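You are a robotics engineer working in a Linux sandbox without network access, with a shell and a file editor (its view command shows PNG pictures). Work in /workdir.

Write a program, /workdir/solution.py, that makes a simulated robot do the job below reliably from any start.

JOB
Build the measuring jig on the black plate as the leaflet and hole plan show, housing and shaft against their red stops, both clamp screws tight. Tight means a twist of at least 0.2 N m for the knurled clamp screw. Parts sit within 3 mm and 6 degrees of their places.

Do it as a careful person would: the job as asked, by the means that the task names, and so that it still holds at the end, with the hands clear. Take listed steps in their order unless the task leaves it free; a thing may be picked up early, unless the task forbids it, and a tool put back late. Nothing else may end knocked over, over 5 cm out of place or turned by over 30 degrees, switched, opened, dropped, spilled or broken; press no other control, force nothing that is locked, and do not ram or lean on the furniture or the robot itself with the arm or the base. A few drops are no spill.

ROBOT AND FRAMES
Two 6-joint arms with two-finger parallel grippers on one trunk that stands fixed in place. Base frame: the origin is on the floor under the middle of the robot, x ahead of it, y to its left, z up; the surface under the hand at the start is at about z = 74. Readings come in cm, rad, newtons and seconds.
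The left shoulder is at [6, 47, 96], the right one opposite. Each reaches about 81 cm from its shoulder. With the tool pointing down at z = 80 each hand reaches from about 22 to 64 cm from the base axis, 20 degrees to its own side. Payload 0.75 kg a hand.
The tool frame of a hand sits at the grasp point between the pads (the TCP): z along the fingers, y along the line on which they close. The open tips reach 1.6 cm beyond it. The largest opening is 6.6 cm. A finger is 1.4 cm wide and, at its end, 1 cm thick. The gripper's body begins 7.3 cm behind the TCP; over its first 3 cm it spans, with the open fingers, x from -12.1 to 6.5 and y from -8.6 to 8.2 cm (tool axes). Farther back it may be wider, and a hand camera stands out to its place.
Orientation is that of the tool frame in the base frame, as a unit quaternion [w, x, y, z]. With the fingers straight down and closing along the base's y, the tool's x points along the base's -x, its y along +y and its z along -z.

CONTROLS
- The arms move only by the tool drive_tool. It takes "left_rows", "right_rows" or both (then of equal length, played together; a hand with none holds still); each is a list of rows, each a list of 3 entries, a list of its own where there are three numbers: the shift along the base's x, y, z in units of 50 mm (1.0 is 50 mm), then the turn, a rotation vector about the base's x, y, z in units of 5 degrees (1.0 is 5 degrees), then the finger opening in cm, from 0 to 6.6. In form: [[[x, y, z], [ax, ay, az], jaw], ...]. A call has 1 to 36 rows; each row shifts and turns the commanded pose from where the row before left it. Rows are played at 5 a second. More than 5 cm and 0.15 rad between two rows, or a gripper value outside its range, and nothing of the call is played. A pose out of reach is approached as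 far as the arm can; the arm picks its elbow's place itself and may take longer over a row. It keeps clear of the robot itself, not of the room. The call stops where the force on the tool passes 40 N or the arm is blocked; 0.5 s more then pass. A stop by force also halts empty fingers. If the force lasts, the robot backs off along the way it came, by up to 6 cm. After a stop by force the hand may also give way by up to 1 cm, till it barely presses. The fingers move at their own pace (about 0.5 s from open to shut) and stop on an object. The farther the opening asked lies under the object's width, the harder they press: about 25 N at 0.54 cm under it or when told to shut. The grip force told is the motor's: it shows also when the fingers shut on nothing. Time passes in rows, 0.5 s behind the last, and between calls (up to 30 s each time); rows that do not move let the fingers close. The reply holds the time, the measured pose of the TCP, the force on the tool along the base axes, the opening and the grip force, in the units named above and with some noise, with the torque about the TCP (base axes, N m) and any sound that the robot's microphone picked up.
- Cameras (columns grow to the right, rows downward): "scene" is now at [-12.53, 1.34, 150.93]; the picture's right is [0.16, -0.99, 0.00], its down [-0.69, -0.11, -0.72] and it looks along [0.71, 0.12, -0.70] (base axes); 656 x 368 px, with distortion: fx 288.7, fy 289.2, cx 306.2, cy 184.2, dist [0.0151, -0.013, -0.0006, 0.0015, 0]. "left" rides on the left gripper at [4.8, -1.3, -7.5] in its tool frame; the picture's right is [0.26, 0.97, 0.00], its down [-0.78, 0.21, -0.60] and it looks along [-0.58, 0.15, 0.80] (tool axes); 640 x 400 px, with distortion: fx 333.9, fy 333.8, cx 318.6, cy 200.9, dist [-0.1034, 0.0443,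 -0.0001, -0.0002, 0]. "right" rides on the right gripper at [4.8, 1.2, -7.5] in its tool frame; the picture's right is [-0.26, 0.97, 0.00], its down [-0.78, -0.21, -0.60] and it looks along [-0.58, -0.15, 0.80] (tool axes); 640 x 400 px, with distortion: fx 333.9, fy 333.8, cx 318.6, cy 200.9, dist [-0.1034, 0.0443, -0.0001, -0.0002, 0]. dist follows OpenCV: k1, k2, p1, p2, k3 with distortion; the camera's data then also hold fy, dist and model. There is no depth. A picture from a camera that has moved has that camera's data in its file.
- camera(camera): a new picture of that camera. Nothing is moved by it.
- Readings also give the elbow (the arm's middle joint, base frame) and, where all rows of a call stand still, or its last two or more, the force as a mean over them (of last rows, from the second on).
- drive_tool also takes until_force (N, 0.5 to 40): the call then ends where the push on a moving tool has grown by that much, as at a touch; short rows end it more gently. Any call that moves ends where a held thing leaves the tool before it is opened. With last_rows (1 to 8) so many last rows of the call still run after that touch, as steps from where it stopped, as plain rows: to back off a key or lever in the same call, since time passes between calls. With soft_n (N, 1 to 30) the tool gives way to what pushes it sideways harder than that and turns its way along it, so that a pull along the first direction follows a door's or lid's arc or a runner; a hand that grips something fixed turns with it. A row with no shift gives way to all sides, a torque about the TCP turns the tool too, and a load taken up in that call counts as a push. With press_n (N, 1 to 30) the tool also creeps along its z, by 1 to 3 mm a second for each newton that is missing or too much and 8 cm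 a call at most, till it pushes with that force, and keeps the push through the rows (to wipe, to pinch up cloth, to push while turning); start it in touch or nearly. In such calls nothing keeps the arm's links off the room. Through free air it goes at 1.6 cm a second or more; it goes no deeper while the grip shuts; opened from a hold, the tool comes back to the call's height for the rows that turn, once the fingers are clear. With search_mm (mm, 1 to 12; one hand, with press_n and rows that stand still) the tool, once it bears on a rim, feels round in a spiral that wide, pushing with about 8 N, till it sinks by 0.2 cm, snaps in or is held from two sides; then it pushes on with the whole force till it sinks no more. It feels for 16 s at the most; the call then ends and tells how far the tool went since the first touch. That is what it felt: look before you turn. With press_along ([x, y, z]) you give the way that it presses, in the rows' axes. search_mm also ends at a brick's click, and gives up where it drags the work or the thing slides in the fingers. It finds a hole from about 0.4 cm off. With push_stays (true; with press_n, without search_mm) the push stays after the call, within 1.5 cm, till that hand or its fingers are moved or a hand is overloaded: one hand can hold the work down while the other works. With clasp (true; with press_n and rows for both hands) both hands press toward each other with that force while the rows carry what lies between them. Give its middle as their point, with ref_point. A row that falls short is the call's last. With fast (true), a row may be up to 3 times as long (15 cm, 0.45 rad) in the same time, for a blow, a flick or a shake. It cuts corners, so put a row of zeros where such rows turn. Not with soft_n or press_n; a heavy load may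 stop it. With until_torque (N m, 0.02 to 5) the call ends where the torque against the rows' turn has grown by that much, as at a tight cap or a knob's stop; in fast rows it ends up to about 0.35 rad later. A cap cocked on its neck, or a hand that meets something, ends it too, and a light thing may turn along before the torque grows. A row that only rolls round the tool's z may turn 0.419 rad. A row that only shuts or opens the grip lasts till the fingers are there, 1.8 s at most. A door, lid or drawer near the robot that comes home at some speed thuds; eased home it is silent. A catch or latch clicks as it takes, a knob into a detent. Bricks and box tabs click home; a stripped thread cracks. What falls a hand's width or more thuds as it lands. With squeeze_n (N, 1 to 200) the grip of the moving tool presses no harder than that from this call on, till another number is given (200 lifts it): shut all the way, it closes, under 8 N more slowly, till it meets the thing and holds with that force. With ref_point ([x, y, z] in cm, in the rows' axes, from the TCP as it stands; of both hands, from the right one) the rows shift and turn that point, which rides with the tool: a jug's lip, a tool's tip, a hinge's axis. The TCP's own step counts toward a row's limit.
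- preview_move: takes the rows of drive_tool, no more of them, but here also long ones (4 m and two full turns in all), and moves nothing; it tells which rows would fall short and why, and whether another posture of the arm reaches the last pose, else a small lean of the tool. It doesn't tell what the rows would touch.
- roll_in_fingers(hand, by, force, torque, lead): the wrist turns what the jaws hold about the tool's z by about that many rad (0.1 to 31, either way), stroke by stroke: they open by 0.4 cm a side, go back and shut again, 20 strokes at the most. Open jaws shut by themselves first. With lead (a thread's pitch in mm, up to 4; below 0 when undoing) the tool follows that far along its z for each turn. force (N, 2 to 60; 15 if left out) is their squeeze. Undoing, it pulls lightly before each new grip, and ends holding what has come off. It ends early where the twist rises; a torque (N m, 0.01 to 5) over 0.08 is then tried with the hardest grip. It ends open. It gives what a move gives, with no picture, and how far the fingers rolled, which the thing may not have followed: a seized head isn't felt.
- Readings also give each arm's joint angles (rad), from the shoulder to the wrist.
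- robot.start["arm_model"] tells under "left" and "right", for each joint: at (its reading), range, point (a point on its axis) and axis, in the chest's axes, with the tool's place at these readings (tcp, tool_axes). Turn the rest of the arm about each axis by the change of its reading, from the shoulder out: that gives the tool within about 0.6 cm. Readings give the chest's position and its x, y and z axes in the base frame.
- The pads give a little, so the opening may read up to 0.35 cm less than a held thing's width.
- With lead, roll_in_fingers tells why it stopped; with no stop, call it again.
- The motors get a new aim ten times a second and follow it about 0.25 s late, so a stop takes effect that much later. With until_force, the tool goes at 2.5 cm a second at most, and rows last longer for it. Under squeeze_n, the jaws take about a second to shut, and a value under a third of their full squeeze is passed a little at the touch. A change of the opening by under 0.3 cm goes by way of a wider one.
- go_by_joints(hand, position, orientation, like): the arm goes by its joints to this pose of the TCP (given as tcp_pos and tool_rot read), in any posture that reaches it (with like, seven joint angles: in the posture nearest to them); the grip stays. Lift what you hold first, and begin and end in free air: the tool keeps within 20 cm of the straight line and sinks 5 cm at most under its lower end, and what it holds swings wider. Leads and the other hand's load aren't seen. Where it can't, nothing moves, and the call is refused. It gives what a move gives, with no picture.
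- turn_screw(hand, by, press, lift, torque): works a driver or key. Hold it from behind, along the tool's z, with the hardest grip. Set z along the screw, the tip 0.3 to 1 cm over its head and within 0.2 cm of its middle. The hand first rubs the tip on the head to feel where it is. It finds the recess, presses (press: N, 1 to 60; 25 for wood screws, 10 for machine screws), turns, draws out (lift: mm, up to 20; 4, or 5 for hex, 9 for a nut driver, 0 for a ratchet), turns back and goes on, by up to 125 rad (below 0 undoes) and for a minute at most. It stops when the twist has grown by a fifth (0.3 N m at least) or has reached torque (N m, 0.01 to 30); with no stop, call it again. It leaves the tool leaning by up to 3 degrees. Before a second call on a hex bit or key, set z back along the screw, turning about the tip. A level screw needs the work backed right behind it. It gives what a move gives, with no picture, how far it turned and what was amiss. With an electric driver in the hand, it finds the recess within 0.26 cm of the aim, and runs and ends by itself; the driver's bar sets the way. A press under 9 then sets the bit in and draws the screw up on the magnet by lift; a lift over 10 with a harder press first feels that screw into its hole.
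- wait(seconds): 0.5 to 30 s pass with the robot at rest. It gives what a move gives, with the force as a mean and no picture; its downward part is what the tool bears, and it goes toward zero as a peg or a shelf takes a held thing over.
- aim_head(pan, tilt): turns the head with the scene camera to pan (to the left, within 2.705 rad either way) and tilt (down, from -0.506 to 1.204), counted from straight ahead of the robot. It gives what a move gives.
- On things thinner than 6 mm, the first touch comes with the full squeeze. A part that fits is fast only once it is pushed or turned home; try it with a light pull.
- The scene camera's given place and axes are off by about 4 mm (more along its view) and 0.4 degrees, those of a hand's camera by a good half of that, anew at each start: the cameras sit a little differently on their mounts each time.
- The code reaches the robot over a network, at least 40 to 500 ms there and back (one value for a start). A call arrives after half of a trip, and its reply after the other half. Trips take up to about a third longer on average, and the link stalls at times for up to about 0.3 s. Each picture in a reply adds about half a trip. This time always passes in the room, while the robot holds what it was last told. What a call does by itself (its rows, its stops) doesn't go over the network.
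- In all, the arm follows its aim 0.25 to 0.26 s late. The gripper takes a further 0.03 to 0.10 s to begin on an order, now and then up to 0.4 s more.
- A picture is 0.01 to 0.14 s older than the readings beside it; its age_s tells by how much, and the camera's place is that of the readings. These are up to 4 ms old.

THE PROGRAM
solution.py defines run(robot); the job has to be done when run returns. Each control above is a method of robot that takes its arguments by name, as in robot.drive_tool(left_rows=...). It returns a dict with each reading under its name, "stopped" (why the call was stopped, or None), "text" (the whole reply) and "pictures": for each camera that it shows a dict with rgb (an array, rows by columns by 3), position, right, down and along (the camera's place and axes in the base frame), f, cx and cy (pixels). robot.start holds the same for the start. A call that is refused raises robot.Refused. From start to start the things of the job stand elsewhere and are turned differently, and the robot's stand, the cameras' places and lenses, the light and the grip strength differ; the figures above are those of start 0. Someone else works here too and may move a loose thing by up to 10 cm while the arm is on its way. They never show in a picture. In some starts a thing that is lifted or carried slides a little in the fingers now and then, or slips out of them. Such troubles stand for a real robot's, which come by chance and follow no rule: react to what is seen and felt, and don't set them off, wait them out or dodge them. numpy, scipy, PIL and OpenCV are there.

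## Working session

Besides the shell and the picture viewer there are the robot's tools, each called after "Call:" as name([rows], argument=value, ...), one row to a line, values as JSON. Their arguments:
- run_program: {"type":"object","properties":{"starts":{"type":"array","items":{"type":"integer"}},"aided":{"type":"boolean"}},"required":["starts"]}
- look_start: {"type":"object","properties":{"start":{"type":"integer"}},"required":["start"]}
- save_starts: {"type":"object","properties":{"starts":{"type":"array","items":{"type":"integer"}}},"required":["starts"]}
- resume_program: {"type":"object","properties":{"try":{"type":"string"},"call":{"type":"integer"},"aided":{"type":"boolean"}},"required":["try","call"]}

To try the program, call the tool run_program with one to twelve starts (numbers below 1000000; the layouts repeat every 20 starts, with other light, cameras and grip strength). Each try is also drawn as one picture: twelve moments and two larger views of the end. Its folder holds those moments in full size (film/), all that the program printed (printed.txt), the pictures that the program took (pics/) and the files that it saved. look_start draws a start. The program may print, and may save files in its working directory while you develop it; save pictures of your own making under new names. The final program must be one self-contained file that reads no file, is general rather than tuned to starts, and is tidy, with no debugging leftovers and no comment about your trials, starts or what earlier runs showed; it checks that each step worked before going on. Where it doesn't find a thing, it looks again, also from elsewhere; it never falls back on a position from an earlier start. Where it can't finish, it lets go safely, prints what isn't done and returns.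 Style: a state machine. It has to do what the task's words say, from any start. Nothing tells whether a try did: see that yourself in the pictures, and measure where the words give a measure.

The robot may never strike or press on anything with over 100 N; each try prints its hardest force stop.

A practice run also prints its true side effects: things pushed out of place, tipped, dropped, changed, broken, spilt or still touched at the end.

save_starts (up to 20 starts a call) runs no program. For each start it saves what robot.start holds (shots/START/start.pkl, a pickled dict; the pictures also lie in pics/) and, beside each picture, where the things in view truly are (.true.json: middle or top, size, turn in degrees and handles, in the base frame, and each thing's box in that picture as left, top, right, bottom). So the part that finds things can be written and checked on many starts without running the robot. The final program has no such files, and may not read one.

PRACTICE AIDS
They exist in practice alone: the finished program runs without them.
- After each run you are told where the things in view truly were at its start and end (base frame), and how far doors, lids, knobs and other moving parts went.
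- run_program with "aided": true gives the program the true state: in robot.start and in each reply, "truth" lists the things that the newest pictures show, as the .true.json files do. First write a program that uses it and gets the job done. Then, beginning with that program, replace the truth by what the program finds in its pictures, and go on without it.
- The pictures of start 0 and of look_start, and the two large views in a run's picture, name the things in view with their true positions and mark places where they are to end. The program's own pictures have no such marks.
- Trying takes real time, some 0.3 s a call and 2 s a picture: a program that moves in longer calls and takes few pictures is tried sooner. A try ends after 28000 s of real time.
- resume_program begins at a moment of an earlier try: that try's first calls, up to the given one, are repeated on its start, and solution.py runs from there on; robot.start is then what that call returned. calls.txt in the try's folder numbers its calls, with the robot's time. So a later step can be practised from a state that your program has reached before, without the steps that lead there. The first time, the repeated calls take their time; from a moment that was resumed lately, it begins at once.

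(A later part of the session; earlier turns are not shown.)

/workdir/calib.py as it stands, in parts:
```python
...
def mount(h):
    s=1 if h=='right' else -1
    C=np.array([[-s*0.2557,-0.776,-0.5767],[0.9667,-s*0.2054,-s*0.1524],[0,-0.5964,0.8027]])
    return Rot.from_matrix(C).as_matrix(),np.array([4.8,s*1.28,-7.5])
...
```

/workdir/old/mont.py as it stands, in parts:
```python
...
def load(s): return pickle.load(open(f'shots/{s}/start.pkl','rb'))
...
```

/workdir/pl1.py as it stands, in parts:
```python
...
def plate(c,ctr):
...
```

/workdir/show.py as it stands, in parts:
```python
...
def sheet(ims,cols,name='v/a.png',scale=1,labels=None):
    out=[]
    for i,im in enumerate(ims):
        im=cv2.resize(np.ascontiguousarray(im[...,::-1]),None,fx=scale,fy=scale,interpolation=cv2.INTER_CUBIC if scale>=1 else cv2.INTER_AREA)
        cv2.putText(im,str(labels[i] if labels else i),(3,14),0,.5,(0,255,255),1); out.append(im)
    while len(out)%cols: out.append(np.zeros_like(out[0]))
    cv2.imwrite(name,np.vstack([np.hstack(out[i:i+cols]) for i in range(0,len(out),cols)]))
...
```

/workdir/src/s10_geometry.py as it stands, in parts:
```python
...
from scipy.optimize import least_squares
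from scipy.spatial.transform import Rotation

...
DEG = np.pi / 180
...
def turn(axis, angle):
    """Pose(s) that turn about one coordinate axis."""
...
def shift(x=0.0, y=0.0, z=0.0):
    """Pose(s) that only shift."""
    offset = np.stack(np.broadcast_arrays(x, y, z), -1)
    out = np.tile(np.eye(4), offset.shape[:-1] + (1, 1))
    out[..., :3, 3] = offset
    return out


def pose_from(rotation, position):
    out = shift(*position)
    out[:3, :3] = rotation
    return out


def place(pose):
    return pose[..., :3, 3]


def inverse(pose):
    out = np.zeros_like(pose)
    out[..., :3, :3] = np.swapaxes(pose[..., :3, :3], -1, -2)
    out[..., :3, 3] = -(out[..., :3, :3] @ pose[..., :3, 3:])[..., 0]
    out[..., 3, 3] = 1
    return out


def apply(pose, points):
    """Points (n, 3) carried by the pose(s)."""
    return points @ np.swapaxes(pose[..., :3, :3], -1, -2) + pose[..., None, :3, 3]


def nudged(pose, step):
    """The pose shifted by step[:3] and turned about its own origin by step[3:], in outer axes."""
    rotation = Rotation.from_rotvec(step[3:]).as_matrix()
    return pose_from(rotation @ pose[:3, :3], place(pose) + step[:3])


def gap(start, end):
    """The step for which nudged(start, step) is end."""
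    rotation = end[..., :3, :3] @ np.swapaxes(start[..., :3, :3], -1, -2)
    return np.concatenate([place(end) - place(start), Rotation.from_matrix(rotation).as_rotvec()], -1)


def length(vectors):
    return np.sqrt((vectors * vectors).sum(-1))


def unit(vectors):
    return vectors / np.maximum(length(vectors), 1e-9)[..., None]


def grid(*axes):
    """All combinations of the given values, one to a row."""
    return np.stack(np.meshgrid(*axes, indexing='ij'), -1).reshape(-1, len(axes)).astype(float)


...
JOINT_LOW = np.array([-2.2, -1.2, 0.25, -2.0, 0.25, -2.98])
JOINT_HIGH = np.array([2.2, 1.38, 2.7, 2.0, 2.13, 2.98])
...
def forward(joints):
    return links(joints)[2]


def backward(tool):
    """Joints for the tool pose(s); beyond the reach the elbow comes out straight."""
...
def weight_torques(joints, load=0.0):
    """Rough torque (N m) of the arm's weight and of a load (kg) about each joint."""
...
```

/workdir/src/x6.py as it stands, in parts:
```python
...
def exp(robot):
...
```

```bash
cd /workdir
python3 -c "
import pickle,numpy as np
np.set_printoptions(precision=6,suppress=True)
for s in (0,7,13):
  st=pickle.load(open(f'shots/{s}/start.pkl','rb'))
  for c in ('left','scene'): print({k:v for k,v in st['pictures'][c].items() if k!='rgb'})
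print(st.keys()); print(st['arm_model'])
print([ (t['name'],t['size'],t.get('foot_top_z')) for t in pickle.load(open('runs/005_start1/log.pkl','rb'))[0]['truth']])
"
```

```text
{'position': array([ 39.85,  31.64, 106.78]), 'right': array([-0.255 ,  0.9669,  0.0038]), 'down': array([0.783 , 0.2042, 0.5875]), 'along': array([ 0.5673,  0.1528, -0.8092]), 'f': 333.9, 'cx': 318.6, 'cy': 200.9, 'fy': 333.8, 'dist': array([-0.1034,  0.0443, -0.0001, -0.0002,  0.    ]), 'model': 'radial', 'age_s': 0.027}
{'position': array([-12.53,   1.34, 150.93]), 'right': array([ 0.1611, -0.9869,  0.    ]), 'down': array([-0.6885, -0.1124, -0.7165]), 'along': array([ 0.7071,  0.1154, -0.6976]), 'f': 288.7, 'cx': 306.2, 'cy': 184.2, 'fy': 289.2, 'dist': array([ 0.0151, -0.013 , -0.0006,  0.0015,  0.    ]), 'model': 'radial', 'age_s': 0.048}
{'position': array([ 31.33,  20.07, 112.89]), 'right': array([-0.2552,  0.9668,  0.009 ]), 'down': array([0.7803, 0.2004, 0.5924]), 'along': array([ 0.571 ,  0.1582, -0.8056]), 'f': 333.9, 'cx': 318.6, 'cy': 200.9, 'fy': 333.8, 'dist': array([-0.1034,  0.0443, -0.0001, -0.0002,  0.    ]), 'model': 'radial', 'age_s': 0.041}
{'position': array([-12.93,   0.71, 150.15]), 'right': array([ 0.0914, -0.9958,  0.    ]), 'down': array([-0.7606, -0.0698, -0.6455]), 'along': array([ 0.6428,  0.059 , -0.7638]), 'f': 298.4, 'cx': 306.2, 'cy': 184.2, 'fy': 298.9, 'dist': array([ 0.0151, -0.013 , -0.0006,  0.0015,  0.    ]), 'model': 'radial', 'age_s': 0.031}
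{'position': array([ 36.6 ,  37.59, 110.11]), 'right': array([-0.255 ,  0.9669,  0.006 ]), 'down': array([0.7839, 0.203 , 0.5868]), 'along': array([ 0.5662,  0.1543, -0.8097]), 'f': 333.9, 'cx': 318.6, 'cy': 200.9, 'fy': 333.8, 'dist': array([-0.1034,  0.0443, -0.0001, -0.0002,  0.    ]), 'model': 'radial', 'age_s': 0.028}
{'position': array([-13.75,   1.22, 149.19]), 'right': array([ 0.1721, -0.9851,  0.    ]), 'down': array([-0.8275, -0.1446, -0.5425]), 'along': array([ 0.5344,  0.0934, -0.84  ]), 'f': 289.6, 'cx': 306.2, 'cy': 184.2, 'fy': 290.1, 'dist': array([ 0.0151, -0.013 , -0.0006,  0.0015,  0.    ]), 'model': 'radial', 'age_s': 0.023}
dict_keys(['stopped', 'text', 'clock', 'left_tcp_pos', 'left_tool_rot', 'left_ft_force', 'left_moment', 'left_opening', 'left_grip_force', 'left_joint angles', 'left_elbow', 'right_tcp_pos', 'right_tool_rot', 'right_ft_force', 'right_moment', 'right_opening', 'right_grip_force', 'right_joint angles', 'right_elbow', 'chest position', 'chest axes', 'head pan, tilt', 'pictures', 'arm_model'])
{'left': {'at': [0.2234, 0.02077, 0.0, 1.66103, 0.00175, 1.47253, 0.22253], 'range': [[-3.05433, 3.05433], [-1.81514, 1.22173], [0.0, 0.0], [0.03491, 3.10669], [-3.05433, 3.05433], [-1.8326, 2.19911], [-3.05433, 3.05433]], 'point': [[6.0, 47.0, -4.8], [6.0, 47.0, 0.0], [6.0, 47.0, 0.0], [12.42, 45.54, 29.87], [31.8, 41.14, 27.65], [41.49, 38.94, 26.54], [41.35, 38.95, 16.07]], 'axis': [[0.0, 0.0, -1.0], [0.2216, 0.9751, 0.0], [0.0, 0.0, 0.0], [0.2216, 0.9751, 0.0], [-0.9691, 0.2202, 0.1109], [0.2214, 0.9752, -0.0017], [0.0129, -0.0012, 0.9999]], 'slides': [False, False, False, False, False, False, False], 'tcp': [41.24, 38.96, 6.57], 'tool_axes': [[-0.9999, -0.0001, 0.0121], [-0.0001, 1.0, 0.0012], [-0.0121, 0.0012, -0.9999]]}, 'right': {'at': [1.09973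, 0.55309, 0.0, 1.11876, 0.0014, 1.48266, 1.09642], 'range': [[-3.05433, 3.05433], [-1.81514, 1.22173], [0.0, 0.0], [0.03491, 3.10669], [-3.05433, 3.05433], [-1.8326, 2.19911], [-3.05433, 3.05433]], 'point': [[6.0, -47.0, -4.81], [6.0, -47.0, 0.0], [6.0, -47.0, 0.0], [15.45, -28.44, 22.4], [24.48, -10.71, 20.38], [29.0, -1.84, 19.37], [28.92, -1.96, 8.9]], 'axis': [[0.0, 0.0, 1.0], [-0.8911, 0.4538, 0.0], [0.0, 0.0, 0.0], [-0.8911, 0.4538, 0.0], [0.4515, 0.8865, -0.1008], [-0.891, 0.454, 0.0014], [-0.007, -0.0108, -0.9999]], 'slides': [False, False, False, False, False, False, False], 'tcp': [28.87, -2.06, -0.6], 'tool_axes': [[-1.0, -0.0023, 0.0062], [-0.0024, 0.9999, -0.0107], [-0.0062, -0.0108, -0.9999]]}}
[('blue rest post', [1.8, 1.8, 3.2], [74.0, 77.2]), ('blue rest post', [1.8, 1.8, 3.2], [74.0, 77.2]), ('blue rest post', [1.8, 1.8, 3.2], [74.0, 77.2]), ('red stop pin', [1.2, 1.2, 5.6], [74.9, 80.5]), ('red stop pin', [1.2, 1.2, 5.6], [74.9, 80.5]), ('red stop pin', [1.2, 1.2, 5.6], [74.9, 80.5]), ('red stop pin', [1.2, 1.2, 5.6], [74.9, 80.5]), ('green heel post', [1.6, 1.6, 5.0], [74.0, 79.0]), ('green heel post', [1.6, 1.6, 5.0], [74.0, 79.0]), ('steel vee block', [2.8, 1.4, 4.2], [74.0, 78.2]), ('steel vee block', [2.8, 1.4, 4.2], [74.0, 76.8]), ('white reference ball', [2.0, 2.0, 6.6], [74.0, 80.6]), ('aluminium bearing housing', [10.8, 6.6, 2.8], [74.0, 76.8]), ('brass shaft', [2.4, 10.0, 2.4], [73.8, 76.6]), ('yellow clamp strap', [7.6, 1.8, 1.0], [74.0, 75.0]), ('yellow clamp strap', [7.6, 1.8, 1.0], [74.0, 75.0])]
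```

```bash
cd /workdir; cat > src/s20_arm.py <<'E'


# ---------------------------------------------------------------------------------------------
# One arm: its calibrated model and a controller that allows for the friction in its joints
# ---------------------------------------------------------------------------------------------

FULL_OPENING = 6.6
READ_JOINTS = [0, 1, 3, 4, 5, 6]
SAGGING_JOINTS = [1, 2, 3, 4]
ERROR_SPREAD = np.array([0.04] * 6 + [0.15] * 3 + [0.004] * 3 + [0.005] * 4)
EASY_JOINTS = [0, 3, 4, 5]


class Setback(Exception):
    """A step did not work; the state machine looks again and tries anew."""


def camera_pose(picture):
    """Where the robot says that the camera of this picture is, in the base frame."""
    axes = np.array([picture['right'], picture['down'], picture['along']]).T
    return pose_from(Rotation.from_matrix(axes).as_matrix(), picture['position'])


class Arm:
    """The motors' readings are off by fixed angles and by sag; `errors` holds these and the
    camera's offset on its mount. `trim` is what the latest sight of the plate added to them."""

    def __init__(self, robot, side):
        self.robot, self.side = robot, side
        chest = np.array(robot.start['chest position'])
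        self.shoulder = shift(*(chest + robot.start['arm_model'][side]['point'][1]))
        self.mount = inverse(self.read_tool(robot.start)) @ camera_pose(robot.start['pictures'][side])
        self.base = np.eye(4)
        self.errors, self.trim = np.zeros(len(ERROR_SPREAD)), np.zeros(6)
        self.load, self.jaw = 0.0, FULL_OPENING
        self.lag_learnt = np.zeros((2, 6))
        self.take(robot.start)
        self.aim, self.aim_known = self.joints.copy(), False

    def read_tool(self, reply):
        w, x, y, z = reply[self.side + '_tool_rot']
        return pose_from(Rotation.from_quat([x, y, z, w]).as_matrix(), reply[self.side + '_tcp_pos'])

    def take(self, reply):
        self.reply = reply
        self.joints = backward(inverse(self.shoulder) @ self.read_tool(reply))
        self.opening = reply[self.side + '_opening']

    def bending(self, joints, errors, load):
        angles = np.zeros(np.shape(joints)) + errors[:6]
        angles[..., SAGGING_JOINTS] += errors[12:] * weight_torques(joints, load)[..., SAGGING_JOINTS]
        return angles

    def tool(self, joints=None):
        """True pose of the tool in the world at these readings."""
        joints = self.joints if joints is None else joints
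        return self.base @ self.shoulder @ forward(joints + self.trim + self.bending(joints, self.errors, self.load))

    def joints_for(self, tool):
        """The readings at which the tool truly has this pose."""
        true = backward(inverse(self.base @ self.shoulder) @ tool)
        joints = true - self.trim - self.bending(true - self.errors[:6], self.errors, self.load)
        joints[..., 2] = np.where(true[..., 2] > 0, joints[..., 2], 0.0)
        return joints

    def lens(self, errors=None):
        """True pose of the camera in the tool frame."""
        return nudged(self.mount, (self.errors if errors is None else errors)[6:12])

    def lag(self, joints, way):
        """How far the command must lie from the joints for them to slide the given way (-1 or 1)."""
        torque = weight_torques(joints, self.load)
        middle = torque * [0, -2.65, -1.6, 0, -1.0, 0] + [0, -6, 0, 0, 0, 0]
        half = np.abs(torque) * [0, 1.45, 2.3, 0, 1.0, 0] + [2, 8.5, 1, 2.5, 2.5, 2.5]
        return (middle + way * half) / 1000 + np.where(way > 0, self.lag_learnt[1], self.lag_learnt[0])

    def play(self, aims, jaws=None, **options):
        """Send the command through these joint angles, one to a row unless that is too long a step.
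        Returns whether all rows were played."""
        jaws = np.full(len(aims), self.jaw) if jaws is None else jaws
        rows = []
        for aim, jaw in zip(aims, jaws):
            step = gap(forward(self.aim), forward(aim))
            count = int(max(length(step[:3]) / 4.5, length(step[3:]) / 0.14)) + 1
            poses = forward(np.linspace(self.aim, aim, count + 1))
            rows += [[(s[:3] / 5).tolist(), (s[3:] / DEG / 5).tolist(), float(jaw)] for s in gap(poses[:-1], poses[1:])]
            self.aim = aim
        self.jaw = float(jaws[-1])
        for first in range(0, len(rows), 36):
            self.take(self.robot.drive_tool(**{self.side + '_rows': rows[first:first + 36]}, **options))
            if self.reply['stopped'] or any('out of reach' in key or 'fall' in key for key in self.reply):
                self.lose_aim()
                return False
        return True

    def lose_aim(self):
        self.aim = self.joints + (self.lag(self.joints, -1) + self.lag(self.joints, 1)) / 2
        self.aim_known = False

    def find_aim(self):
        """In free air: set the command to a known pose close to where the hand is."""
        joints = np.clip(self.joints + self.lag(self.joints, -1), JOINT_LOW, JOINT_HIGH)
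        tool = self.shoulder @ forward(joints)
        x, y, z, w = Rotation.from_matrix(tool[:3, :3]).as_quat()
        self.take(self.robot.go_by_joints(hand=self.side, position=place(tool).tolist(), orientation=[w, x, y, z],
                                          like=self.reply[self.side + '_joint angles']))
        self.aim, self.aim_known = joints, True

    def follow(self, path, learn=True, **options):
        """Lead the joints through these readings. Each joint's slack is taken up before it turns."""
        before = self.joints
        path = np.vstack([before, path])
        lag = np.clip(self.aim - before, self.lag(before, -1), self.lag(before, 1))
        aims, way = [], np.zeros(6)
        for k in range(1, len(path)):
            ahead = path[min(k + 2, len(path) - 1)] - path[k - 1]
            way = np.where(np.abs(ahead) > 0.0006, np.sign(ahead), way)
            lag = np.where(way != 0, self.lag(path[k], way), lag)
            if k == 1 and len(path) > 2:
                aims.append(before + lag)
            aims.append(path[k] + lag)
        if not self.play(aims + aims[-1:], **options):
            return False
        if learn:
            miss = np.clip(path[-1] - self.joints, -0.01, 0.01) * [0.5, 0.8, 0.7, 0.4, 0.4, 0.4]
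            self.lag_learnt += np.array([way < 0, way > 0]) * miss
            self.lag_learnt = np.clip(self.lag_learnt, -1, 1) * 0 + np.clip(
                self.lag_learnt, [-.006, -.03, -.02, -.008, -.008, -.008], [.006, .03, .02, .008, .008, .008])
        return True

    def line(self, goal, pace=0.6):
        """Readings along the straight way from the tool's pose to the goal, `pace` cm to a row."""
        start = self.tool()
        step = gap(start, goal)
        count = int(max(length(step[:3]) / pace, length(step[3:]) / 0.1)) + 1
        return self.joints_for(np.array([nudged(start, step * k / count) for k in range(1, count + 1)]))

    def slide(self, goal, pace=0.6, **options):
        path = self.line(goal, pace)
        if (path[:, 2] < 0.15).any() or (np.abs(path[:, 5]) > 3.04).any():
            raise Setback('a move would leave the reach of the arm')
        if not self.follow(path, **options):
            raise Setback('the %s arm was stopped: %s' % (self.side, self.reply['stopped'] or 'out of reach'))

    def settle(self, goal, point=np.eye(4), across=0.06, height=0.15, tries=6):
        """Correct until `point` (in the tool frame) is where the goal puts it. Returns the miss."""
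        for _ in range(tries):
            now = self.tool() @ point
            miss = gap(now, goal @ point)
            if abs(miss[Z]) > height or length(miss[3:]) > 1.2 * DEG:
                self.follow([self.joints_for(goal)])
            elif length(miss[:2]) > across:
                rates = gap(now, self.tool(self.joints + 0.001 * np.eye(6)[EASY_JOINTS]) @ point) / 0.001
                weights = np.array([30, 30, 4, 30, 30, 30])
                system = np.vstack([rates.T * weights[:, None], 40 * np.eye(4)])
                joints = self.joints.copy()
                joints[EASY_JOINTS] += np.linalg.lstsq(system, np.r_[miss * weights, np.zeros(4)], rcond=None)[0]
                self.follow([joints])
            else:
                break
        return gap(self.tool() @ point, goal @ point)

    def set_jaw(self, opening, rows=3, **options):
        self.play([self.aim] * rows, np.full(rows, opening), **options)
E
cat > src/s30_view.py <<'E'


# ---------------------------------------------------------------------------------------------
# Pictures, and the plate's ringed holes as the measure for all cameras
# ---------------------------------------------------------------------------------------------

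PITCH = 3.0
HOLES = {row + str(column + 1): np.array([(2 - r) * PITCH, (4 - column) * PITCH, 0.0])
         for r, row in enumerate('ABCDE') for column in range(9)}
THREADED = ('B6', 'D4')
PLAIN_HOLES = np.array([at for name, at in HOLES.items() if name not in THREADED])
RING_STEP = 0.04


def sample(image, pixels):
    """The image's values at these (..., 2) sub-pixel places."""
    flat = pixels.reshape(-1, 2).astype(np.float32)
    padded = np.pad(flat, ((0, -len(flat) % 512 + 512), (0, 0))).reshape(-1, 512, 2)
    values = cv2.remap(image, padded, None, cv2.INTER_LINEAR, borderMode=cv2.BORDER_REPLICATE)
    return values.reshape((-1,) + image.shape[2:])[:len(flat)].reshape(pixels.shape[:-1] + image.shape[2:])


def peak_offset(before, at, after):
    """Where the parabola through three samples peaks, counted from the middle one."""
    return np.clip((before - after) / np.minimum(2 * (before - 2 * at + after), -1e-9), -0.5, 0.5)


class Camera:
    """A lens at a pose in the world."""

    def __init__(self, picture, pose):
        self.pose = pose
        self.size = np.array(picture['rgb'].shape[1::-1])
        self.focal = np.array([picture['f'], picture.get('fy', picture['f'])])
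        self.centre = np.array([picture['cx'], picture['cy']])
        self.distortion = np.array(picture.get('dist', np.zeros(5)))

    def pixels(self, points, pose=None):
        pose = self.pose if pose is None else pose
        local = (points - place(pose)) @ pose[:3, :3]
        flat = local[..., :2] / np.maximum(local[..., 2:], 1e-3)
        k1, k2, p1, p2, k3 = self.distortion
        square = np.minimum((flat * flat).sum(-1, keepdims=True), 2.5)
        scale = 1 + square * (k1 + square * (k2 + square * k3)) + 2 * np.clip(flat, -2, 2) @ [[p2], [p1]]
        return np.clip((flat * scale + square * [p2, p1]) * self.focal + self.centre, -5000, 5000)

    def inside(self, pixels, margin=2):
        return ((pixels >= margin) & (pixels <= self.size - 1 - margin)).all(-1)

    def rays(self, pixels):
        matrix = np.array([[self.focal[0], 0, self.centre[0]], [0, self.focal[1], self.centre[1]], [0, 0, 1]])
        flat = cv2.undistortPoints(np.array(pixels, float).reshape(-1, 1, 2), matrix, self.distortion)[:, 0]
        return unit(np.c_[flat, np.ones(len(flat))]) @ self.pose[:3, :3].T

    def on_level(self, pixels, height):
        """Where the rays through these pixels come down to this height."""
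        rays = self.rays(pixels)
        return place(self.pose) + rays * ((height - self.pose[Z, 3]) / np.minimum(rays[:, Z], -1e-3))[:, None]


def ring_template():
    radius = length(grid(*[np.arange(-18, 19) * RING_STEP] * 2)).reshape(37, 37)
    return cv2.GaussianBlur(np.select([radius < 0.48, radius < 0.64], [0, 1], 0.25).astype(np.float32), (0, 0), 1.3)


RING = ring_template()


def find_rings(view, pose, holes, reach):
    """The holes whose rings show within `reach` of where they should, and their pixels."""
    half = 18 + int(reach / RING_STEP)
    patch = grid(*[np.arange(-half, half + 1) * RING_STEP] * 2, [0]).reshape(2 * half + 1, 2 * half + 1, 3)
    holes = holes[view.inside(view.pixels(holes, pose), 8) & (unit(place(pose) - holes)[:, Z] > 0.15)]
    found, spots = [], []
    for hole in holes:
        match = cv2.matchTemplate(sample(view.grey, view.pixels(hole + patch, pose)), RING, cv2.TM_CCOEFF_NORMED)
        i, j = np.unravel_index(match.argmax(), match.shape)
        if match[i, j] > 0.7 and 0 < min(i, j) and max(i, j) < len(match) - 1:
            offset = [i + peak_offset(*match[i - 1:i + 2, j]), j + peak_offset(*match[i, j - 1:j + 2])]
            found.append(hole)
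            spots.append(hole + np.r_[(np.array(offset) - (half - 18)) * RING_STEP, 0])
    return np.reshape(found, (-1, 3)), view.pixels(np.reshape(spots, (-1, 3)), pose)


def resect(view, pose, points, pixels, spread):
    """The camera pose that shows the points at these pixels, within `spread` (cm, rad) of the
    given one. Also returns the root of the information that the points give, and their misses."""
    def misses(step):
        return (view.pixels(points, nudged(pose, step)) - pixels).ravel() / 0.25

    fit = least_squares(lambda step: np.r_[misses(step), step / np.repeat(spread, 3)], np.zeros(6),
                        loss='soft_l1', x_scale=[1] * 3 + [0.05] * 3, max_nfev=40)
    return nudged(pose, fit.x), fit.jac[:-6], length(misses(fit.x).reshape(-1, 2)) * 0.25


def guess_from_lattice(view):
    """A first camera pose for an arm that is not calibrated yet: lock on to the lattice of rings,
    then count off the holes by the plate's ends and its two brass rings."""
    step = 2 * RING_STEP
    xs, ys = np.arange(-13, 13, step), np.arange(-19, 19, step)
    pixels = view.pixels(grid(xs, ys, [0])).reshape(len(xs), len(ys), 2)
    match = cv2.matchTemplate(sample(view.grey, pixels), RING[::2, ::2], cv2.TM_CCOEFF_NORMED)
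    match *= view.inside(pixels[9:-9, 9:-9], 8)
    i, j = np.nonzero((match > 0.68) & (match == cv2.dilate(match, np.ones((15, 15)))))
    spots = pixels[i + 9, j + 9]
    if len(spots) < 10:
        return None
    pose, seen = view.pose, view.on_level(spots, 0)
    seed = seen[(np.abs(length(seen[:, None] - seen) - PITCH) < 0.5).sum(1).argmax()]
    node = np.round(seed / PITCH) * PITCH
    pose = shift(*(node - seed)) @ pose
    for radius in (5, 7.5, 11, 30):
        view.pose, given = pose, view.pose
        seen, view.pose = view.on_level(spots, 0), given
        nodes = np.round(seen / PITCH) * PITCH
        near = (length(seen - nodes) < 0.8) & (length(nodes - node) < radius)
        pose = resect(view, pose, nodes[near], spots[near], (2.0, 0.1))[0]
    circle = 0.62 * np.c_[np.cos(np.arange(12) * 30 * DEG), np.sin(np.arange(12) * 30 * DEG), np.zeros(12)]
    choices = []
    for move in grid(np.arange(-2, 3), np.arange(-2, 3), [0]) * PITCH:
        on_plate = (np.abs(nodes[near] + move) < [7, 13, 1]).all(1)
        rings = np.array([HOLES[name] for name in THREADED])[:, None] + circle - move
        colour = np.median(sample(view.rgb, view.pixels(rings, pose)), 1).astype(float)
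        brass = ((colour[:, 0] > 1.35 * colour[:, 2] + 10) & (colour[:, 1] > 1.2 * colour[:, 2])).sum()
        choices.append((3 * brass - 2 * (~on_plate).sum(), brass, tuple(move)))
    choices.sort(reverse=True)
    if choices[0][1] == 0 or choices[0][0] < choices[1][0] + 2:
        return None
    return shift(*choices[0][2]) @ pose


def pose_from_rings(view, pose, holes, spread):
    """Refine a camera pose on the rings; None if too few of them show."""
    for reach in (0.55, 0.16):
        points, pixels = find_rings(view, pose, holes, reach)
        if len(points) < 4:
            return None
        pose, root, misses = resect(view, pose, points, pixels, spread)
    return (pose, root, len(points)) if np.median(misses) < 0.5 else None


class Calibration:
    """Fits the arms' errors and the robot's place in the world to all sightings of the plate."""

    def __init__(self, arms, base):
        self.arms, self.first_base, self.sightings = arms, base, []
        self.values = np.zeros(4 + len(arms) * len(ERROR_SPREAD))
        self.spread = np.r_[1.0, 1.0, 0.4, 0.02, np.tile(ERROR_SPREAD, len(arms))]
        self.install()

    def unpack(self, values):
        return shift(*values[:3]) @ turn(Z, values[3]) @ self.first_base, values[4:].reshape(len(self.arms), -1)

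    def install(self):
        base, errors = self.unpack(self.values)
        for arm, own in zip(self.arms, errors):
            arm.base, arm.errors, arm.trim = base, own, np.zeros(6)

    def count(self, arm):
        return sum(sighting[0] is arm for sighting in self.sightings)

    def add(self, arm, pose, root):
        covariance = np.linalg.inv(root.T @ root + 1e-3 * np.eye(6)) + np.diag([0.03 ** 2] * 3 + [0.001 ** 2] * 3)
        self.sightings.append((arm, arm.joints, arm.load, pose, np.linalg.cholesky(np.linalg.inv(covariance)).T))
        groups = [[np.array(column) for column in list(zip(*[s for s in self.sightings if s[0] is one]))[1:]]
                  for one in self.arms]

        def misses(scaled):
            base, errors = self.unpack(scaled * self.spread)
            out = [scaled]
            for one, own, group in zip(self.arms, errors, groups):
                if group:
                    joints, loads, poses, weights = group
                    model = base @ one.shoulder @ forward(joints + one.bending(joints, own, loads)) @ one.lens(own)
                    out.append((weights @ gap(poses, model)[..., None]).ravel())
            return np.concatenate(out)

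        self.values = least_squares(misses, self.values / self.spread, loss='soft_l1', f_scale=2.5,
                                    max_nfev=12).x * self.spread
        self.install()
E
cat > t.py <<'E'
for f in('s10_geometry','s20_arm','s30_view'): exec(open(f'src/{f}.py').read())
import pickle,time
np.set_printoptions(precision=2,suppress=True,linewidth=200)
class View(Camera):
    def __init__(s,p,pose): Camera.__init__(s,p,pose); s.rgb=p['rgb']; s.grey=cv2.cvtColor(s.rgb,cv2.COLOR_RGB2GRAY).astype(np.float32)
class R: pass
for run in ('004_start0','004_start20','004_start40','004_start15','005_start1','005_start5','005_start6'):
    L=pickle.load(open(f'runs/{run}/log.pkl','rb')); r=R(); r.start=L[0]['r']
    arms=[Arm(r,'left'),Arm(r,'right')]
    c={'005_start5':(41,10),'005_start6':(51,0)}.get(run,(46,5))
    cal=Calibration(arms,shift(-c[0]+.7,-c[1]-.6,-76))
    out=[];t0=time.time();cold=[]
    for e in L:
        if e['kind']!='pic' or e.get('tag','plate')!='plate' and run[:3]=='005': continue
        a=arms[e['h']=='right']; p=e['r']['pictures'][e['h']]
        a.joints=backward(inverse(a.shoulder)@camera_pose(p)@inverse(a.mount))
        v=View(p,a.base@camera_pose(p)); g=guess_from_lattice(v)
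        v=View(p,a.tool()@a.lens()); pose=g if cal.count(a)<2 else v.pose
        o=None if pose is None else pose_from_rings(v,pose,PLAIN_HOLES,(1,.05))
        if o is None: out.append('-'); continue
        cold.append('x' if g is None else 'ok' if length(gap(g,o[0])[:3])<.5 else 'BAD')
        out.append('%s%d:%.2f'%(a.side[0],o[2],length(gap(v.pose,o[0])[:3]))); cal.add(a,o[0],o[1])
    print(run,' '.join(out),'%.1fs'%(time.time()-t0),' '.join(cold)); print(place(inverse(arms[0].base)),arms[0].errors[:6]/DEG,arms[0].errors[6:9],arms[0].errors[12:]*1e3,arms[1].errors[12:]*1e3)
E
python3 t.py
```

```text
004_start0 l36:1.25 l32:0.04 l29:0.06 l30:0.60 l24:0.07 l32:0.27 l31:0.20 l33:0.12 l34:0.13 l28:0.12 l29:0.06 l24:0.03 l30:0.07 l31:0.05 l30:0.04 r35:0.92 r28:0.20 r28:0.21 r35:0.16 r10:0.18 r19:0.11 r19:0.25 r37:0.06 r31:0.07 17.9s ok ok ok ok ok ok ok ok ok ok ok ok ok ok ok ok ok ok ok ok ok ok ok ok
[45.94  4.95 75.81] [ 0.77  0.92 -0.09 -0.66  2.93  0.89] [ 0.12 -0.03 -0.08] [-0.21 -5.88  1.01 -3.88] [ 0.06 -4.    3.98 -1.99]
004_start20 l34:1.24 l30:0.04 l29:0.02 l29:0.65 l21:0.08 l32:0.25 l31:0.25 l32:0.14 l33:0.17 l28:0.14 l28:0.08 l24:0.06 l31:0.08 l30:0.04 l29:0.03 r34:0.84 r29:0.16 r26:0.33 r34:0.10 r9:0.32 r19:0.24 r19:0.23 r34:0.07 r30:0.05 17.8s ok ok ok ok ok ok ok ok ok ok ok ok ok ok ok ok ok ok ok x ok ok ok ok
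[45.91  4.88 75.76] [ 0.65  0.9  -0.12 -0.68  2.94  1.27] [ 0.05 -0.06 -0.17] [ 0.03 -6.14  4.45 -5.25] [-0.18 -4.69  5.3   1.61]
004_start40 l34:1.35 l29:0.04 l29:0.12 l31:0.63 l23:0.07 l32:0.27 l31:0.31 l33:0.12 l34:0.07 l27:0.18 l27:0.08 l24:0.04 l30:0.06 l30:0.05 l29:0.06 r33:0.88 r28:0.14 r27:0.15 r34:0.25 r8:0.11 r17:0.06 r17:0.26 r37:0.07 r31:0.09 16.8s ok ok ok ok ok ok ok ok ok ok ok ok ok ok ok ok ok ok ok x ok ok ok ok
[45.85  4.94 75.7 ] [ 0.65  1.19 -0.29 -0.7   2.89  0.79] [ 0.18  0.03 -0.47] [-0.33 -5.7   0.78 -1.6 ] [-0.1  -4.93  2.92 -1.87]
004_start15 l36:1.20 l32:0.35 l26:0.03 l28:0.24 l24:0.08 l32:0.08 l32:0.07 l31:0.17 l33:0.23 l29:0.03 l30:0.04 l27:0.03 l34:0.03 l33:0.02 l30:0.03 r34:1.61 r27:0.61 - r35:0.13 r7:0.29 r19:0.31 r23:0.31 r36:0.16 r28:0.18 17.3s ok ok ok ok ok ok ok ok ok ok ok ok ok ok ok ok ok ok x ok ok ok ok
[46.56  4.48 75.67] [ 0.99  0.2  -0.01 -3.78 -1.71 -3.08] [ 0.08 -0.12 -0.1 ] [-0.46  0.27  5.63 -2.05] [-1.12 -5.85 -6.6   6.08]
005_start1 l31:1.36 l36:0.26 l35:0.17 l30:0.15 r31:0.61 r38:0.19 r34:0.03 r27:0.04 7.6s ok ok ok ok ok ok ok ok
[45.61  5.02 76.06] [ 0.38 -0.99  0.34 -1.42  1.03  0.84] [ 0.21 -0.1  -0.41] [1.03 0.2  0.1  1.58] [-0.6  -1.39 -0.05 -0.86]
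005_start5 l34:1.18 l38:0.27 l36:0.04 l28:0.03 r32:0.73 r37:0.33 r33:0.12 r29:0.12 7.1s ok ok ok ok ok ok ok ok
[41.19  9.99 76.16] [-0.78 -0.81  0.7   1.07 -1.98 -2.19] [0.06 0.22 0.04] [ 0.6  -0.63 -0.11 -1.61] [-0.49 -0.53  0.6   1.22]
005_start6 l32:1.63 l38:0.19 l34:0.09 l29:0.13 r28:1.68 r36:1.15 r34:0.23 r30:0.04 5.3s ok ok ok ok ok ok ok ok
[50.59 -0.16 76.3 ] [-2.07 -0.94  0.87  3.22 -1.84 -0.49] [ 0.26  0.02 -0.27] [-0.19  1.71  1.38  0.68] [-0.58 -1.81 -1.32 -0.81]
```

```bash
cd /workdir; sed -i 's/^from scipy.spatial.transform import Rotation/from scipy.spatial import ConvexHull\nfrom scipy.spatial.transform import Rotation/' src/s10_geometry.py
cat > src/s15_shapes.py <<'E'


# ---------------------------------------------------------------------------------------------
# Shapes, each a union of convex pieces
# ---------------------------------------------------------------------------------------------

def circle(radius, z=0.0, x=0.0, y=0.0, count=24):
    angles = (np.arange(count) + 0.5) * 2 * np.pi / count
    return np.c_[x + radius * np.cos(angles), y + radius * np.sin(angles), np.full(count, z)]


def lathe(*profile):
    """Corners of a turned piece, given as (radius, z) pairs."""
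    return np.vstack([circle(radius, z) for radius, z in profile])


def rod(radius, bottom, top):
    return lathe((radius, bottom), (radius, top))


def sphere(radius, z):
    heights = np.linspace(-1, 1, 202)[1:-1]
    angles, widths = np.arange(200) * np.pi * (3 - 5 ** 0.5), np.sqrt(1 - heights ** 2)
    return np.c_[widths * np.cos(angles), widths * np.sin(angles), heights] * radius * 1.012 + [0, 0, z]


def prism(outline, axis, low, high):
    return np.vstack([np.insert(np.array(outline, float), axis, end, axis=1) for end in (low, high)])


class Shape:
    """`marks` are (radius, z, x, y, facing) of the rims of holes, which show but are no obstacle."""

    def __init__(self, pieces, marks=(), spacing=0.25):
        self.corners = np.vstack(pieces)
        self.centre = (self.corners.min(0) + self.corners.max(0)) / 2
        self.radius = length(self.corners - self.centre).max()
        hulls = [ConvexHull(piece) for piece in pieces]
        self.planes = [np.unique(hull.equations.round(6), axis=0) for hull in hulls]
        rows = []
        for hull, own in zip(hulls, self.planes):
            found = np.vstack([self.along_edge(*hull.points[np.delete(hull.simplices[face], k)],
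                                               *hull.equations[[face, other], :3], spacing)
                               for (face, k), other in np.ndenumerate(hull.neighbors)
                               if face < other and hull.equations[face, :3] @ hull.equations[other, :3] < 0.9999])
            for planes in self.planes:
                if planes is not own:
                    found = found[(found[:, :3] @ planes[:, :3].T + planes[:, 3]).max(1) > 0.01]
            rows.append(found)
        self.skin = np.vstack([self.corners] + [found[:, :3] for found in rows])
        self.skin = self.skin[np.unique((self.skin / spacing).round(), axis=0, return_index=True)[1]]
        for radius, z, x, y, facing in marks:
            rim = circle(radius, z, x, y, 16)
            rows += [self.along_edge(a, b, [0, 0, facing], [0, 0, facing], spacing) for a, b in zip(rim, np.roll(rim, 1, 0))]
        rows = np.vstack(rows)
        self.points, self.tangents, self.first, self.second = np.split(rows[:, :12], 4, axis=1)
        self.lengths = rows[:, 12]
        bend = (self.first * self.second).sum(1)
        self.sharp = (bend < 0.82) | (bend > 0.99999)

    @staticmethod
    def along_edge(start, end, first, second, spacing):
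        count = int(length(end - start) / spacing) + 1
        points = start + (np.arange(count)[:, None] + 0.5) / count * (end - start)
        return np.c_[points, np.tile(np.r_[unit(end - start), first, second, length(end - start) / count], (count, 1))]

    def distance(self, points):
        """Distance to the shape, negative inside; a little short off its corners."""
        return np.min([(points @ planes[:, :3].T + planes[:, 3]).max(-1) for planes in self.planes], axis=0)

    def entry(self, eye, rays, grow=0.0):
        """How far along each ray the shape, grown by a margin, begins; infinite for a miss."""
        nearest = np.full(len(rays), np.inf)
        for planes in self.planes:
            slope = rays @ planes[:, :3].T
            slope[np.abs(slope) < 1e-9] = 1e-9
            crossing = (grow - planes[:, :3] @ eye - planes[:, 3]) / slope
            enters = np.where(slope < 0, crossing, 0).max(1)
            leaves = np.where(slope > 0, crossing, np.inf).min(1)
            nearest = np.where(enters < leaves, np.minimum(nearest, enters), nearest)
        return nearest

    def edges(self, eye):
        """Indices of the edge points that show from here, the directions across them, and which of
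        them lie on the outline, where that direction points outward."""
        sight = self.points - eye
        first, second = (sight * self.first).sum(1) < 0, (sight * self.second).sum(1) < 0
        index = np.nonzero((first != second) | (first & self.sharp))[0]
        index = index[self.entry(eye, sight[index], -0.015) > 1 - 0.03 / length(sight[index])]
        across = unit(np.cross(self.tangents[index], sight[index]))
        across *= np.where((across * (self.first + self.second)[index]).sum(1) < 0, -1, 1)[:, None]
        return index, across, np.isinf(self.entry(eye, sight[index] + 0.06 * across))


def spigot():
    return lathe((0.33, -1.2), (0.4, -1.05), (0.4, 0))


def post(radius, height):
    return lathe((radius, 0), (radius, height - 0.07), (radius - 0.07, height))


REST = Shape([spigot(), rod(0.9, 0, 2.0)])
STOP = Shape([spigot(), rod(0.6, 0, 4.4)])
HEEL = Shape([spigot(), rod(0.8, 0, 3.2), rod(0.275, 3.2, 3.8)])
BALL = Shape([spigot(), lathe((0.9, 0), (0.9, 1.4), (0.3, 1.9)), rod(0.3, 1.9, 3.6), sphere(1.0, 4.4)])
VEE = Shape([spigot()] + [prism([(0, 0), (side * 1.4, 0), (side * 1.4, 3.0), (side * 1.15, 3.0), (0, 1.85)], Y, -0.7, 0.7)
                          for side in (-1, 1)])
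HOUSING = Shape([grid([-4.1, 6.7], [-4.2, 2.4], [0, 1.2]), rod(1.75, 1.2, 2.8)], [(1.05, 2.8, 0, 0, 1)], 0.4)
SHAFT = Shape([rod(0.8, -5, 5), rod(1.2, -1.2, 1.2)], spacing=0.35)
STRAP = Shape([prism([(x, side * y) for x, y in ((-3.8, 0.6), (-2.7, 0.9), (3.8, 0.9)) for side in (-1, 1)], Z, 0, 1)],
              [(radius, z, x, 0, 2 * z - 1) for radius, x in ((0.45, 0), (0.35, 3)) for z in (0, 1)], 0.3)
SCREW = Shape([rod(0.4, -4.8, 0), rod(0.8, 0, 0.9), rod(1.3, 0.9, 2.0)])
E
cat > src/s35_fit.py <<'E'


# ---------------------------------------------------------------------------------------------
# Fitting shapes to the edges in pictures
# ---------------------------------------------------------------------------------------------

def ramp(values, low, high):
    return np.clip((values - low) / (high - low), 0, 1)


def hidden(bodies, eye, points, grow=0.05):
    """Which points have one of the (shape, pose) bodies between them and the eye."""
    covered = np.zeros(len(points), bool)
    for shape, pose in bodies:
        local = apply(inverse(pose), np.vstack([eye, points]))
        sight = local[1:] - local[0]
        nearest = np.clip(sight @ (shape.centre - local[0]) / (sight * sight).sum(1), 0, 1)
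        near = length(local[0] + nearest[:, None] * sight - shape.centre) < shape.radius + grow
        if near.any():
            covered[near] |= shape.entry(local[0], sight[near], grow) < 1 - (3 * grow + 0.1) / length(sight[near])
    return covered


class View(Camera):
    """A picture; `fingers` are the bodies of the hand that took it, and `slack` is how far (cm) the
    picture may be out of line with others."""

    def __init__(self, picture, pose, fingers=(), slack=0.04):
        super().__init__(picture, pose)
        self.rgb, self.fingers, self.slack = picture['rgb'], list(fingers), slack
        self.grey = cv2.cvtColor(self.rgb, cv2.COLOR_RGB2GRAY).astype(np.float32)
        self.smooth = cv2.GaussianBlur(self.rgb.astype(np.float32), (0, 0), 0.7)

    def shows(self, points, bodies=(), margin=3):
        seen = self.inside(self.pixels(points), margin)
        seen[seen] = ~(hidden(self.fingers, place(self.pose), points[seen], 0.1)
                       | hidden(bodies, place(self.pose), points[seen]))
        return seen

    def contrast(self, profiles):
        """Strength of the steps along colour profiles; a change of hue counts more than one of shade."""
        mean = profiles.mean(-2, keepdims=True) + 12
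        steps = (profiles[..., 2:, :] - profiles[..., :-2, :]) / length(mean)[..., None]
        shade = (steps * unit(mean)).sum(-1)
        return np.sqrt(shade ** 2 + 6 * np.maximum((steps * steps).sum(-1) - shade ** 2, 0))


class Edges:
    """The edge points of a posed shape that one view shows."""

    def __init__(self, view, shape, pose, bodies):
        index, across, outline = shape.edges(apply(inverse(pose), place(view.pose)[None])[0])
        seen = view.shows(apply(pose, shape.points[index]), bodies)
        index, self.view, self.outline = index[seen], view, outline[seen]
        self.points, self.across = shape.points[index], across[seen]
        sight = unit(apply(pose, self.points) - place(view.pose))
        self.lengths = shape.lengths[index] * length(np.cross(shape.tangents[index] @ pose[:3, :3].T, sight))
        self.weights = self.lengths * np.where(self.outline, 1.0, 0.5)
        self.offset = np.zeros(3)

    def search(self, pose, reach):
        """For each point: where it is, the way across, how far that way (cm) the likeliest edge
        lies, that edge's strength from 0 to 1, and the size of a pixel."""
        points, across = apply(pose, self.points) + self.offset, self.across @ pose[:3, :3].T
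        pixels = self.view.pixels(points)
        way = (self.view.pixels(points + 0.01 * across) - pixels) / 0.01
        pixel = 1 / np.maximum(length(way), 1e-3)
        way *= pixel[:, None]
        spread = max(reach / np.median(pixel), 1.3)
        steps = np.arange(-int(2 * spread) - 2, int(2 * spread) + 3)
        line = pixels[:, None] + steps[:, None] * way[:, None]
        sideways = way[:, None, ::-1] * [1.5, -1.5]
        profiles = sample(self.view.smooth, np.array([line - sideways, line, line + sideways]))
        strength = self.view.contrast(profiles.mean(0))
        middle = strength[:, 1:-1]
        peaks = (middle >= strength[:, :-2]) & (middle > strength[:, 2:])
        merit = peaks * middle / (middle + 0.15) * np.exp(-0.5 * (steps[2:-2] / spread) ** 2)
        best, rows = merit.argmax(1), np.arange(len(points))
        found = steps[best + 2] + peak_offset(*(strength[rows, best + k] for k in range(3)))
        return points, across, found * pixel, ramp(middle[rows, best], 0.03, 0.14) * peaks[rows, best], pixel


def fit(shape, pose, views, spread, bodies=(), reaches=(0.3, 0.2, 0.12, 0.07, 0.05), prior=None):
    """Move the pose onto the edges in the views, within `spread` (3 cm, 3 rad; outer axes) of the
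    prior. Returns the pose, the share of its edges that are there, and their total length."""
    middle = shift(*shape.centre)
    prior = (pose if prior is None else prior) @ middle
    offsets = np.zeros((len(views), 3))
    for stage, reach in enumerate(reaches):
        if stage % 2 == 0:
            sets = [Edges(view, shape, pose, bodies) for view in views]
        rates, misses, weights, sizes = [], [], [], []
        for k, edges in enumerate(sets):
            if len(edges.points):
                edges.offset = offsets[k]
                points, across, found, strength, pixel = edges.search(pose, reach)
                rate = np.zeros((len(points), 6 + offsets.size))
                rate[:, :6] = np.c_[across, np.cross(points - place(pose @ middle), across)]
                rate[:, 6 + 3 * k:9 + 3 * k] = across
                rates.append(rate), misses.append(found), sizes.append(np.hypot(0.02, 0.45 * pixel))
                weights.append(np.c_[edges.weights, strength])
        if not rates:
            return pose, 0.0, 0.0
        rates, misses, (weights, strength), sizes = np.vstack(rates), np.hstack(misses), np.vstack(weights).T, np.hstack(sizes)
        stiffness = 1 / np.r_[spread, np.repeat([view.slack for view in views], 3)] ** 2
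        pull = np.r_[gap(pose @ middle, prior), -offsets.ravel()]
        step = np.zeros(len(pull))
        for scale in (1.0, 0.6, 0.4, 0.4):
            outlying = ((misses - rates @ step) / np.maximum(scale * reach, 1.3 * sizes)) ** 2
            trust = weights * strength / sizes ** 2 / (1 + outlying) ** 2
            step = np.linalg.solve(rates.T * trust @ rates + np.diag(stiffness), rates.T @ (trust * misses) + stiffness * pull)
        pose = nudged(pose @ middle, step[:6]) @ inverse(middle)
        offsets += step[6:].reshape(-1, 3)
    support = strength * np.exp(-0.5 * ((misses - rates @ step) / (2 * sizes)) ** 2)
    return pose, (weights @ support) / weights.sum(), weights.sum()
E
cat > dv.py <<'E'
import pickle,time,sys,glob
for f in sorted(glob.glob('/workdir/src/s[0-9]*.py')): exec(compile(open(f).read(),f,'exec'))
from show import sheet,plot
np.set_printoptions(precision=2,suppress=True,linewidth=200)
def overlay(v,items,size=170,scale=3,at=None,bodies=()):
    at=apply(items[0][1],items[0][0].centre[None]) if at is None else np.array([at],float); c=np.clip(v.pixels(at)[0],0,v.size).round()
    M=np.array([[scale,0,size*scale/2-c[0]*scale],[0,scale,size*scale/2-c[1]*scale]],float)
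    im=cv2.warpAffine(v.rgb,M,(int(size*scale),int(size*scale)),flags=cv2.INTER_CUBIC)
    for shape,pose in items:
        e=Edges(v,shape,pose,bodies)
        for p,o in zip(v.pixels(apply(pose,e.points)),e.outline):
            u=M@np.r_[p,1]; cv2.circle(im,(int(u[0]*16),int(u[1]*16)),14,(255,0,255) if o else (255,255,0),-1,cv2.LINE_AA,4)
    return im[::-1,::-1]
E
cat > old5.py <<'E'
from dv import *
class R: pass
D={}
for run,c in (('005_start0',(46,5)),('005_start1',(46,5)),('005_start5',(41,10)),('005_start6',(51,0))):
    L=pickle.load(open(f'runs/{run}/log.pkl','rb')); r=R(); r.start=L[0]['r']
    arms=[Arm(r,'left'),Arm(r,'right')]; cal=Calibration(arms,shift(-c[0],-c[1],-76)); cal.spread[:4]=[.3,.3,.1,.002]
    P=[e for e in L if e['kind']=='pic']; out=[]
    for ps in (0,1,2):
      for e in P:
        a=arms[e['h']=='right']; p=e['r']['pictures'][e['h']]
        a.joints=backward(inverse(a.shoulder)@camera_pose(p)@inverse(a.mount))
        v=View(p,a.tool()@a.lens())
        if ps==2: out.append((e['tag'],p,v.pose,a.tool(),e['h'],e['state'][e['h']+'_opening'])); continue
        if (e['tag']=='plate')!=(ps==0): continue
        pose=guess_from_lattice(v) if ps==0 else v.pose
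        o=None if pose is None else pose_from_rings(v,pose,PLAIN_HOLES,(1,.05) if ps==0 else (.3,.01))
        if o and o[2]>9: cal.add(a,o[0],o[1])
    print(run,len(cal.sightings),place(inverse(arms[0].base)),arms[0].errors[6:9],arms[1].errors[6:9]); D[int(run[9:])]=(np.r_[c,76],out)
pickle.dump(D,open('old5.pkl','wb'))
E
python3 old5.py
cat > t.py <<'E'
from dv import *
D=pickle.load(open('old5.pkl','rb'))
S={'blu':REST,'red':STOP,'gre':HEEL,'ste':VEE,'whi':BALL,'alu':HOUSING,'yel':STRAP,'bra':SHAFT}
ims=[]
for run in (1,5,6):
    c,P=D[run]; G={}
    for tag,p,pose,*_ in P:
        if isinstance(tag,dict) and tag['name'][:3] in S and (tag['tilt']<5 or tag['name'][:3]=='bra'): G.setdefault(str(tag),(tag,[]))[1].append(View(p,pose,slack=.08))
    for tag,V in G.values():
        sh=S[tag['name'][:3]]; T=shift(*(tag['centre']-c))@turn(Z,tag['yaw']*DEG)@(turn(X,np.pi/2) if sh is SHAFT else np.eye(4))@shift(*-sh.centre)
        t0=time.time(); T2,sc,ln=fit(sh,T,V,[.5,.5,.3,.05,.05,.1])
        print(run,tag['name'],len(V),gap(T@shift(*sh.centre),T2@shift(*sh.centre))*[1,1,1,57,57,57],'%.2f %.1f %.2fs'%(sc,ln,time.time()-t0))
        if run==1: ims+=[overlay(v,[(sh,T2)],size=240 if sh.radius>3.9 else 120,scale=1.6 if sh.radius>3.9 else 3.2) for v in V[:2]]
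sheet(ims,4)
E
python3 t.py
```

```text
005_start0 29 [45.46  5.09 75.97] [ 0.12 -0.07 -0.34] [ 0.11 -0.03 -0.07]
005_start1 27 [45.79  4.85 76.09] [ 0.17 -0.1  -0.58] [ 0.03 -0.17  0.03]
005_start5 15 [41.33  9.92 76.09] [0.07 0.24 0.07] [ 0.27 -0.01 -0.31]
005_start6 9 [51.03 -0.09 76.03] [ 0.27  0.01 -0.28] [-0.26 -0.1   0.1 ]
1 blue rest post 3 [-0.   -0.04 -0.1   0.26 -0.57 -0.98] 0.85 29.7 0.05s
1 red stop pin 4 [ 0.03  0.02 -0.2   0.1  -0.38  1.06] 0.77 40.7 0.07s
1 green heel post 4 [ 0.06  0.05 -0.14 -0.12 -0.44  1.29] 0.86 44.3 0.07s
1 steel vee block 4 [ 0.03  0.01 -0.05 -0.02 -0.34 -0.27] 0.82 64.4 0.07s
1 white reference ball 4 [ 0.01  0.02 -0.02  0.18 -0.02 -0.25] 0.79 56.3 0.10s
1 aluminium bearing housing 4 [ 0.05  0.06 -0.08 -0.03  0.5   0.41] 0.88 170.1 0.08s
1 brass shaft 4 [ 0.04  0.08 -0.19 -0.87 -0.85  0.16] 0.89 98.9 0.07s
1 yellow clamp strap 4 [ 0.08  0.01 -0.1   0.81 -0.61 -0.04] 0.93 92.0 0.07s
5 steel vee block 4 [ 0.14 -0.27 -0.11 -0.52 -0.27 -0.33] 0.84 62.1 0.07s
5 brass shaft 4 [-0.03  0.01 -0.14 -0.11 -0.05 -0.73] 0.88 103.1 0.07s
5 yellow clamp strap 4 [-0.13  0.01 -0.14  0.75 -0.   -0.44] 0.91 88.6 0.07s
6 steel vee block 4 [-0.01  0.02 -0.06 -0.31 -0.2  -0.02] 0.85 63.6 0.05s
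6 brass shaft 4 [ 0.28 -0.2   0.04 -8.4   1.64 -0.1 ] 0.85 101.8 0.07s
6 yellow clamp strap 3 [ 0.25 -0.22 -0.01 -3.56 -0.38 -1.64] 0.55 75.2 0.04s
```

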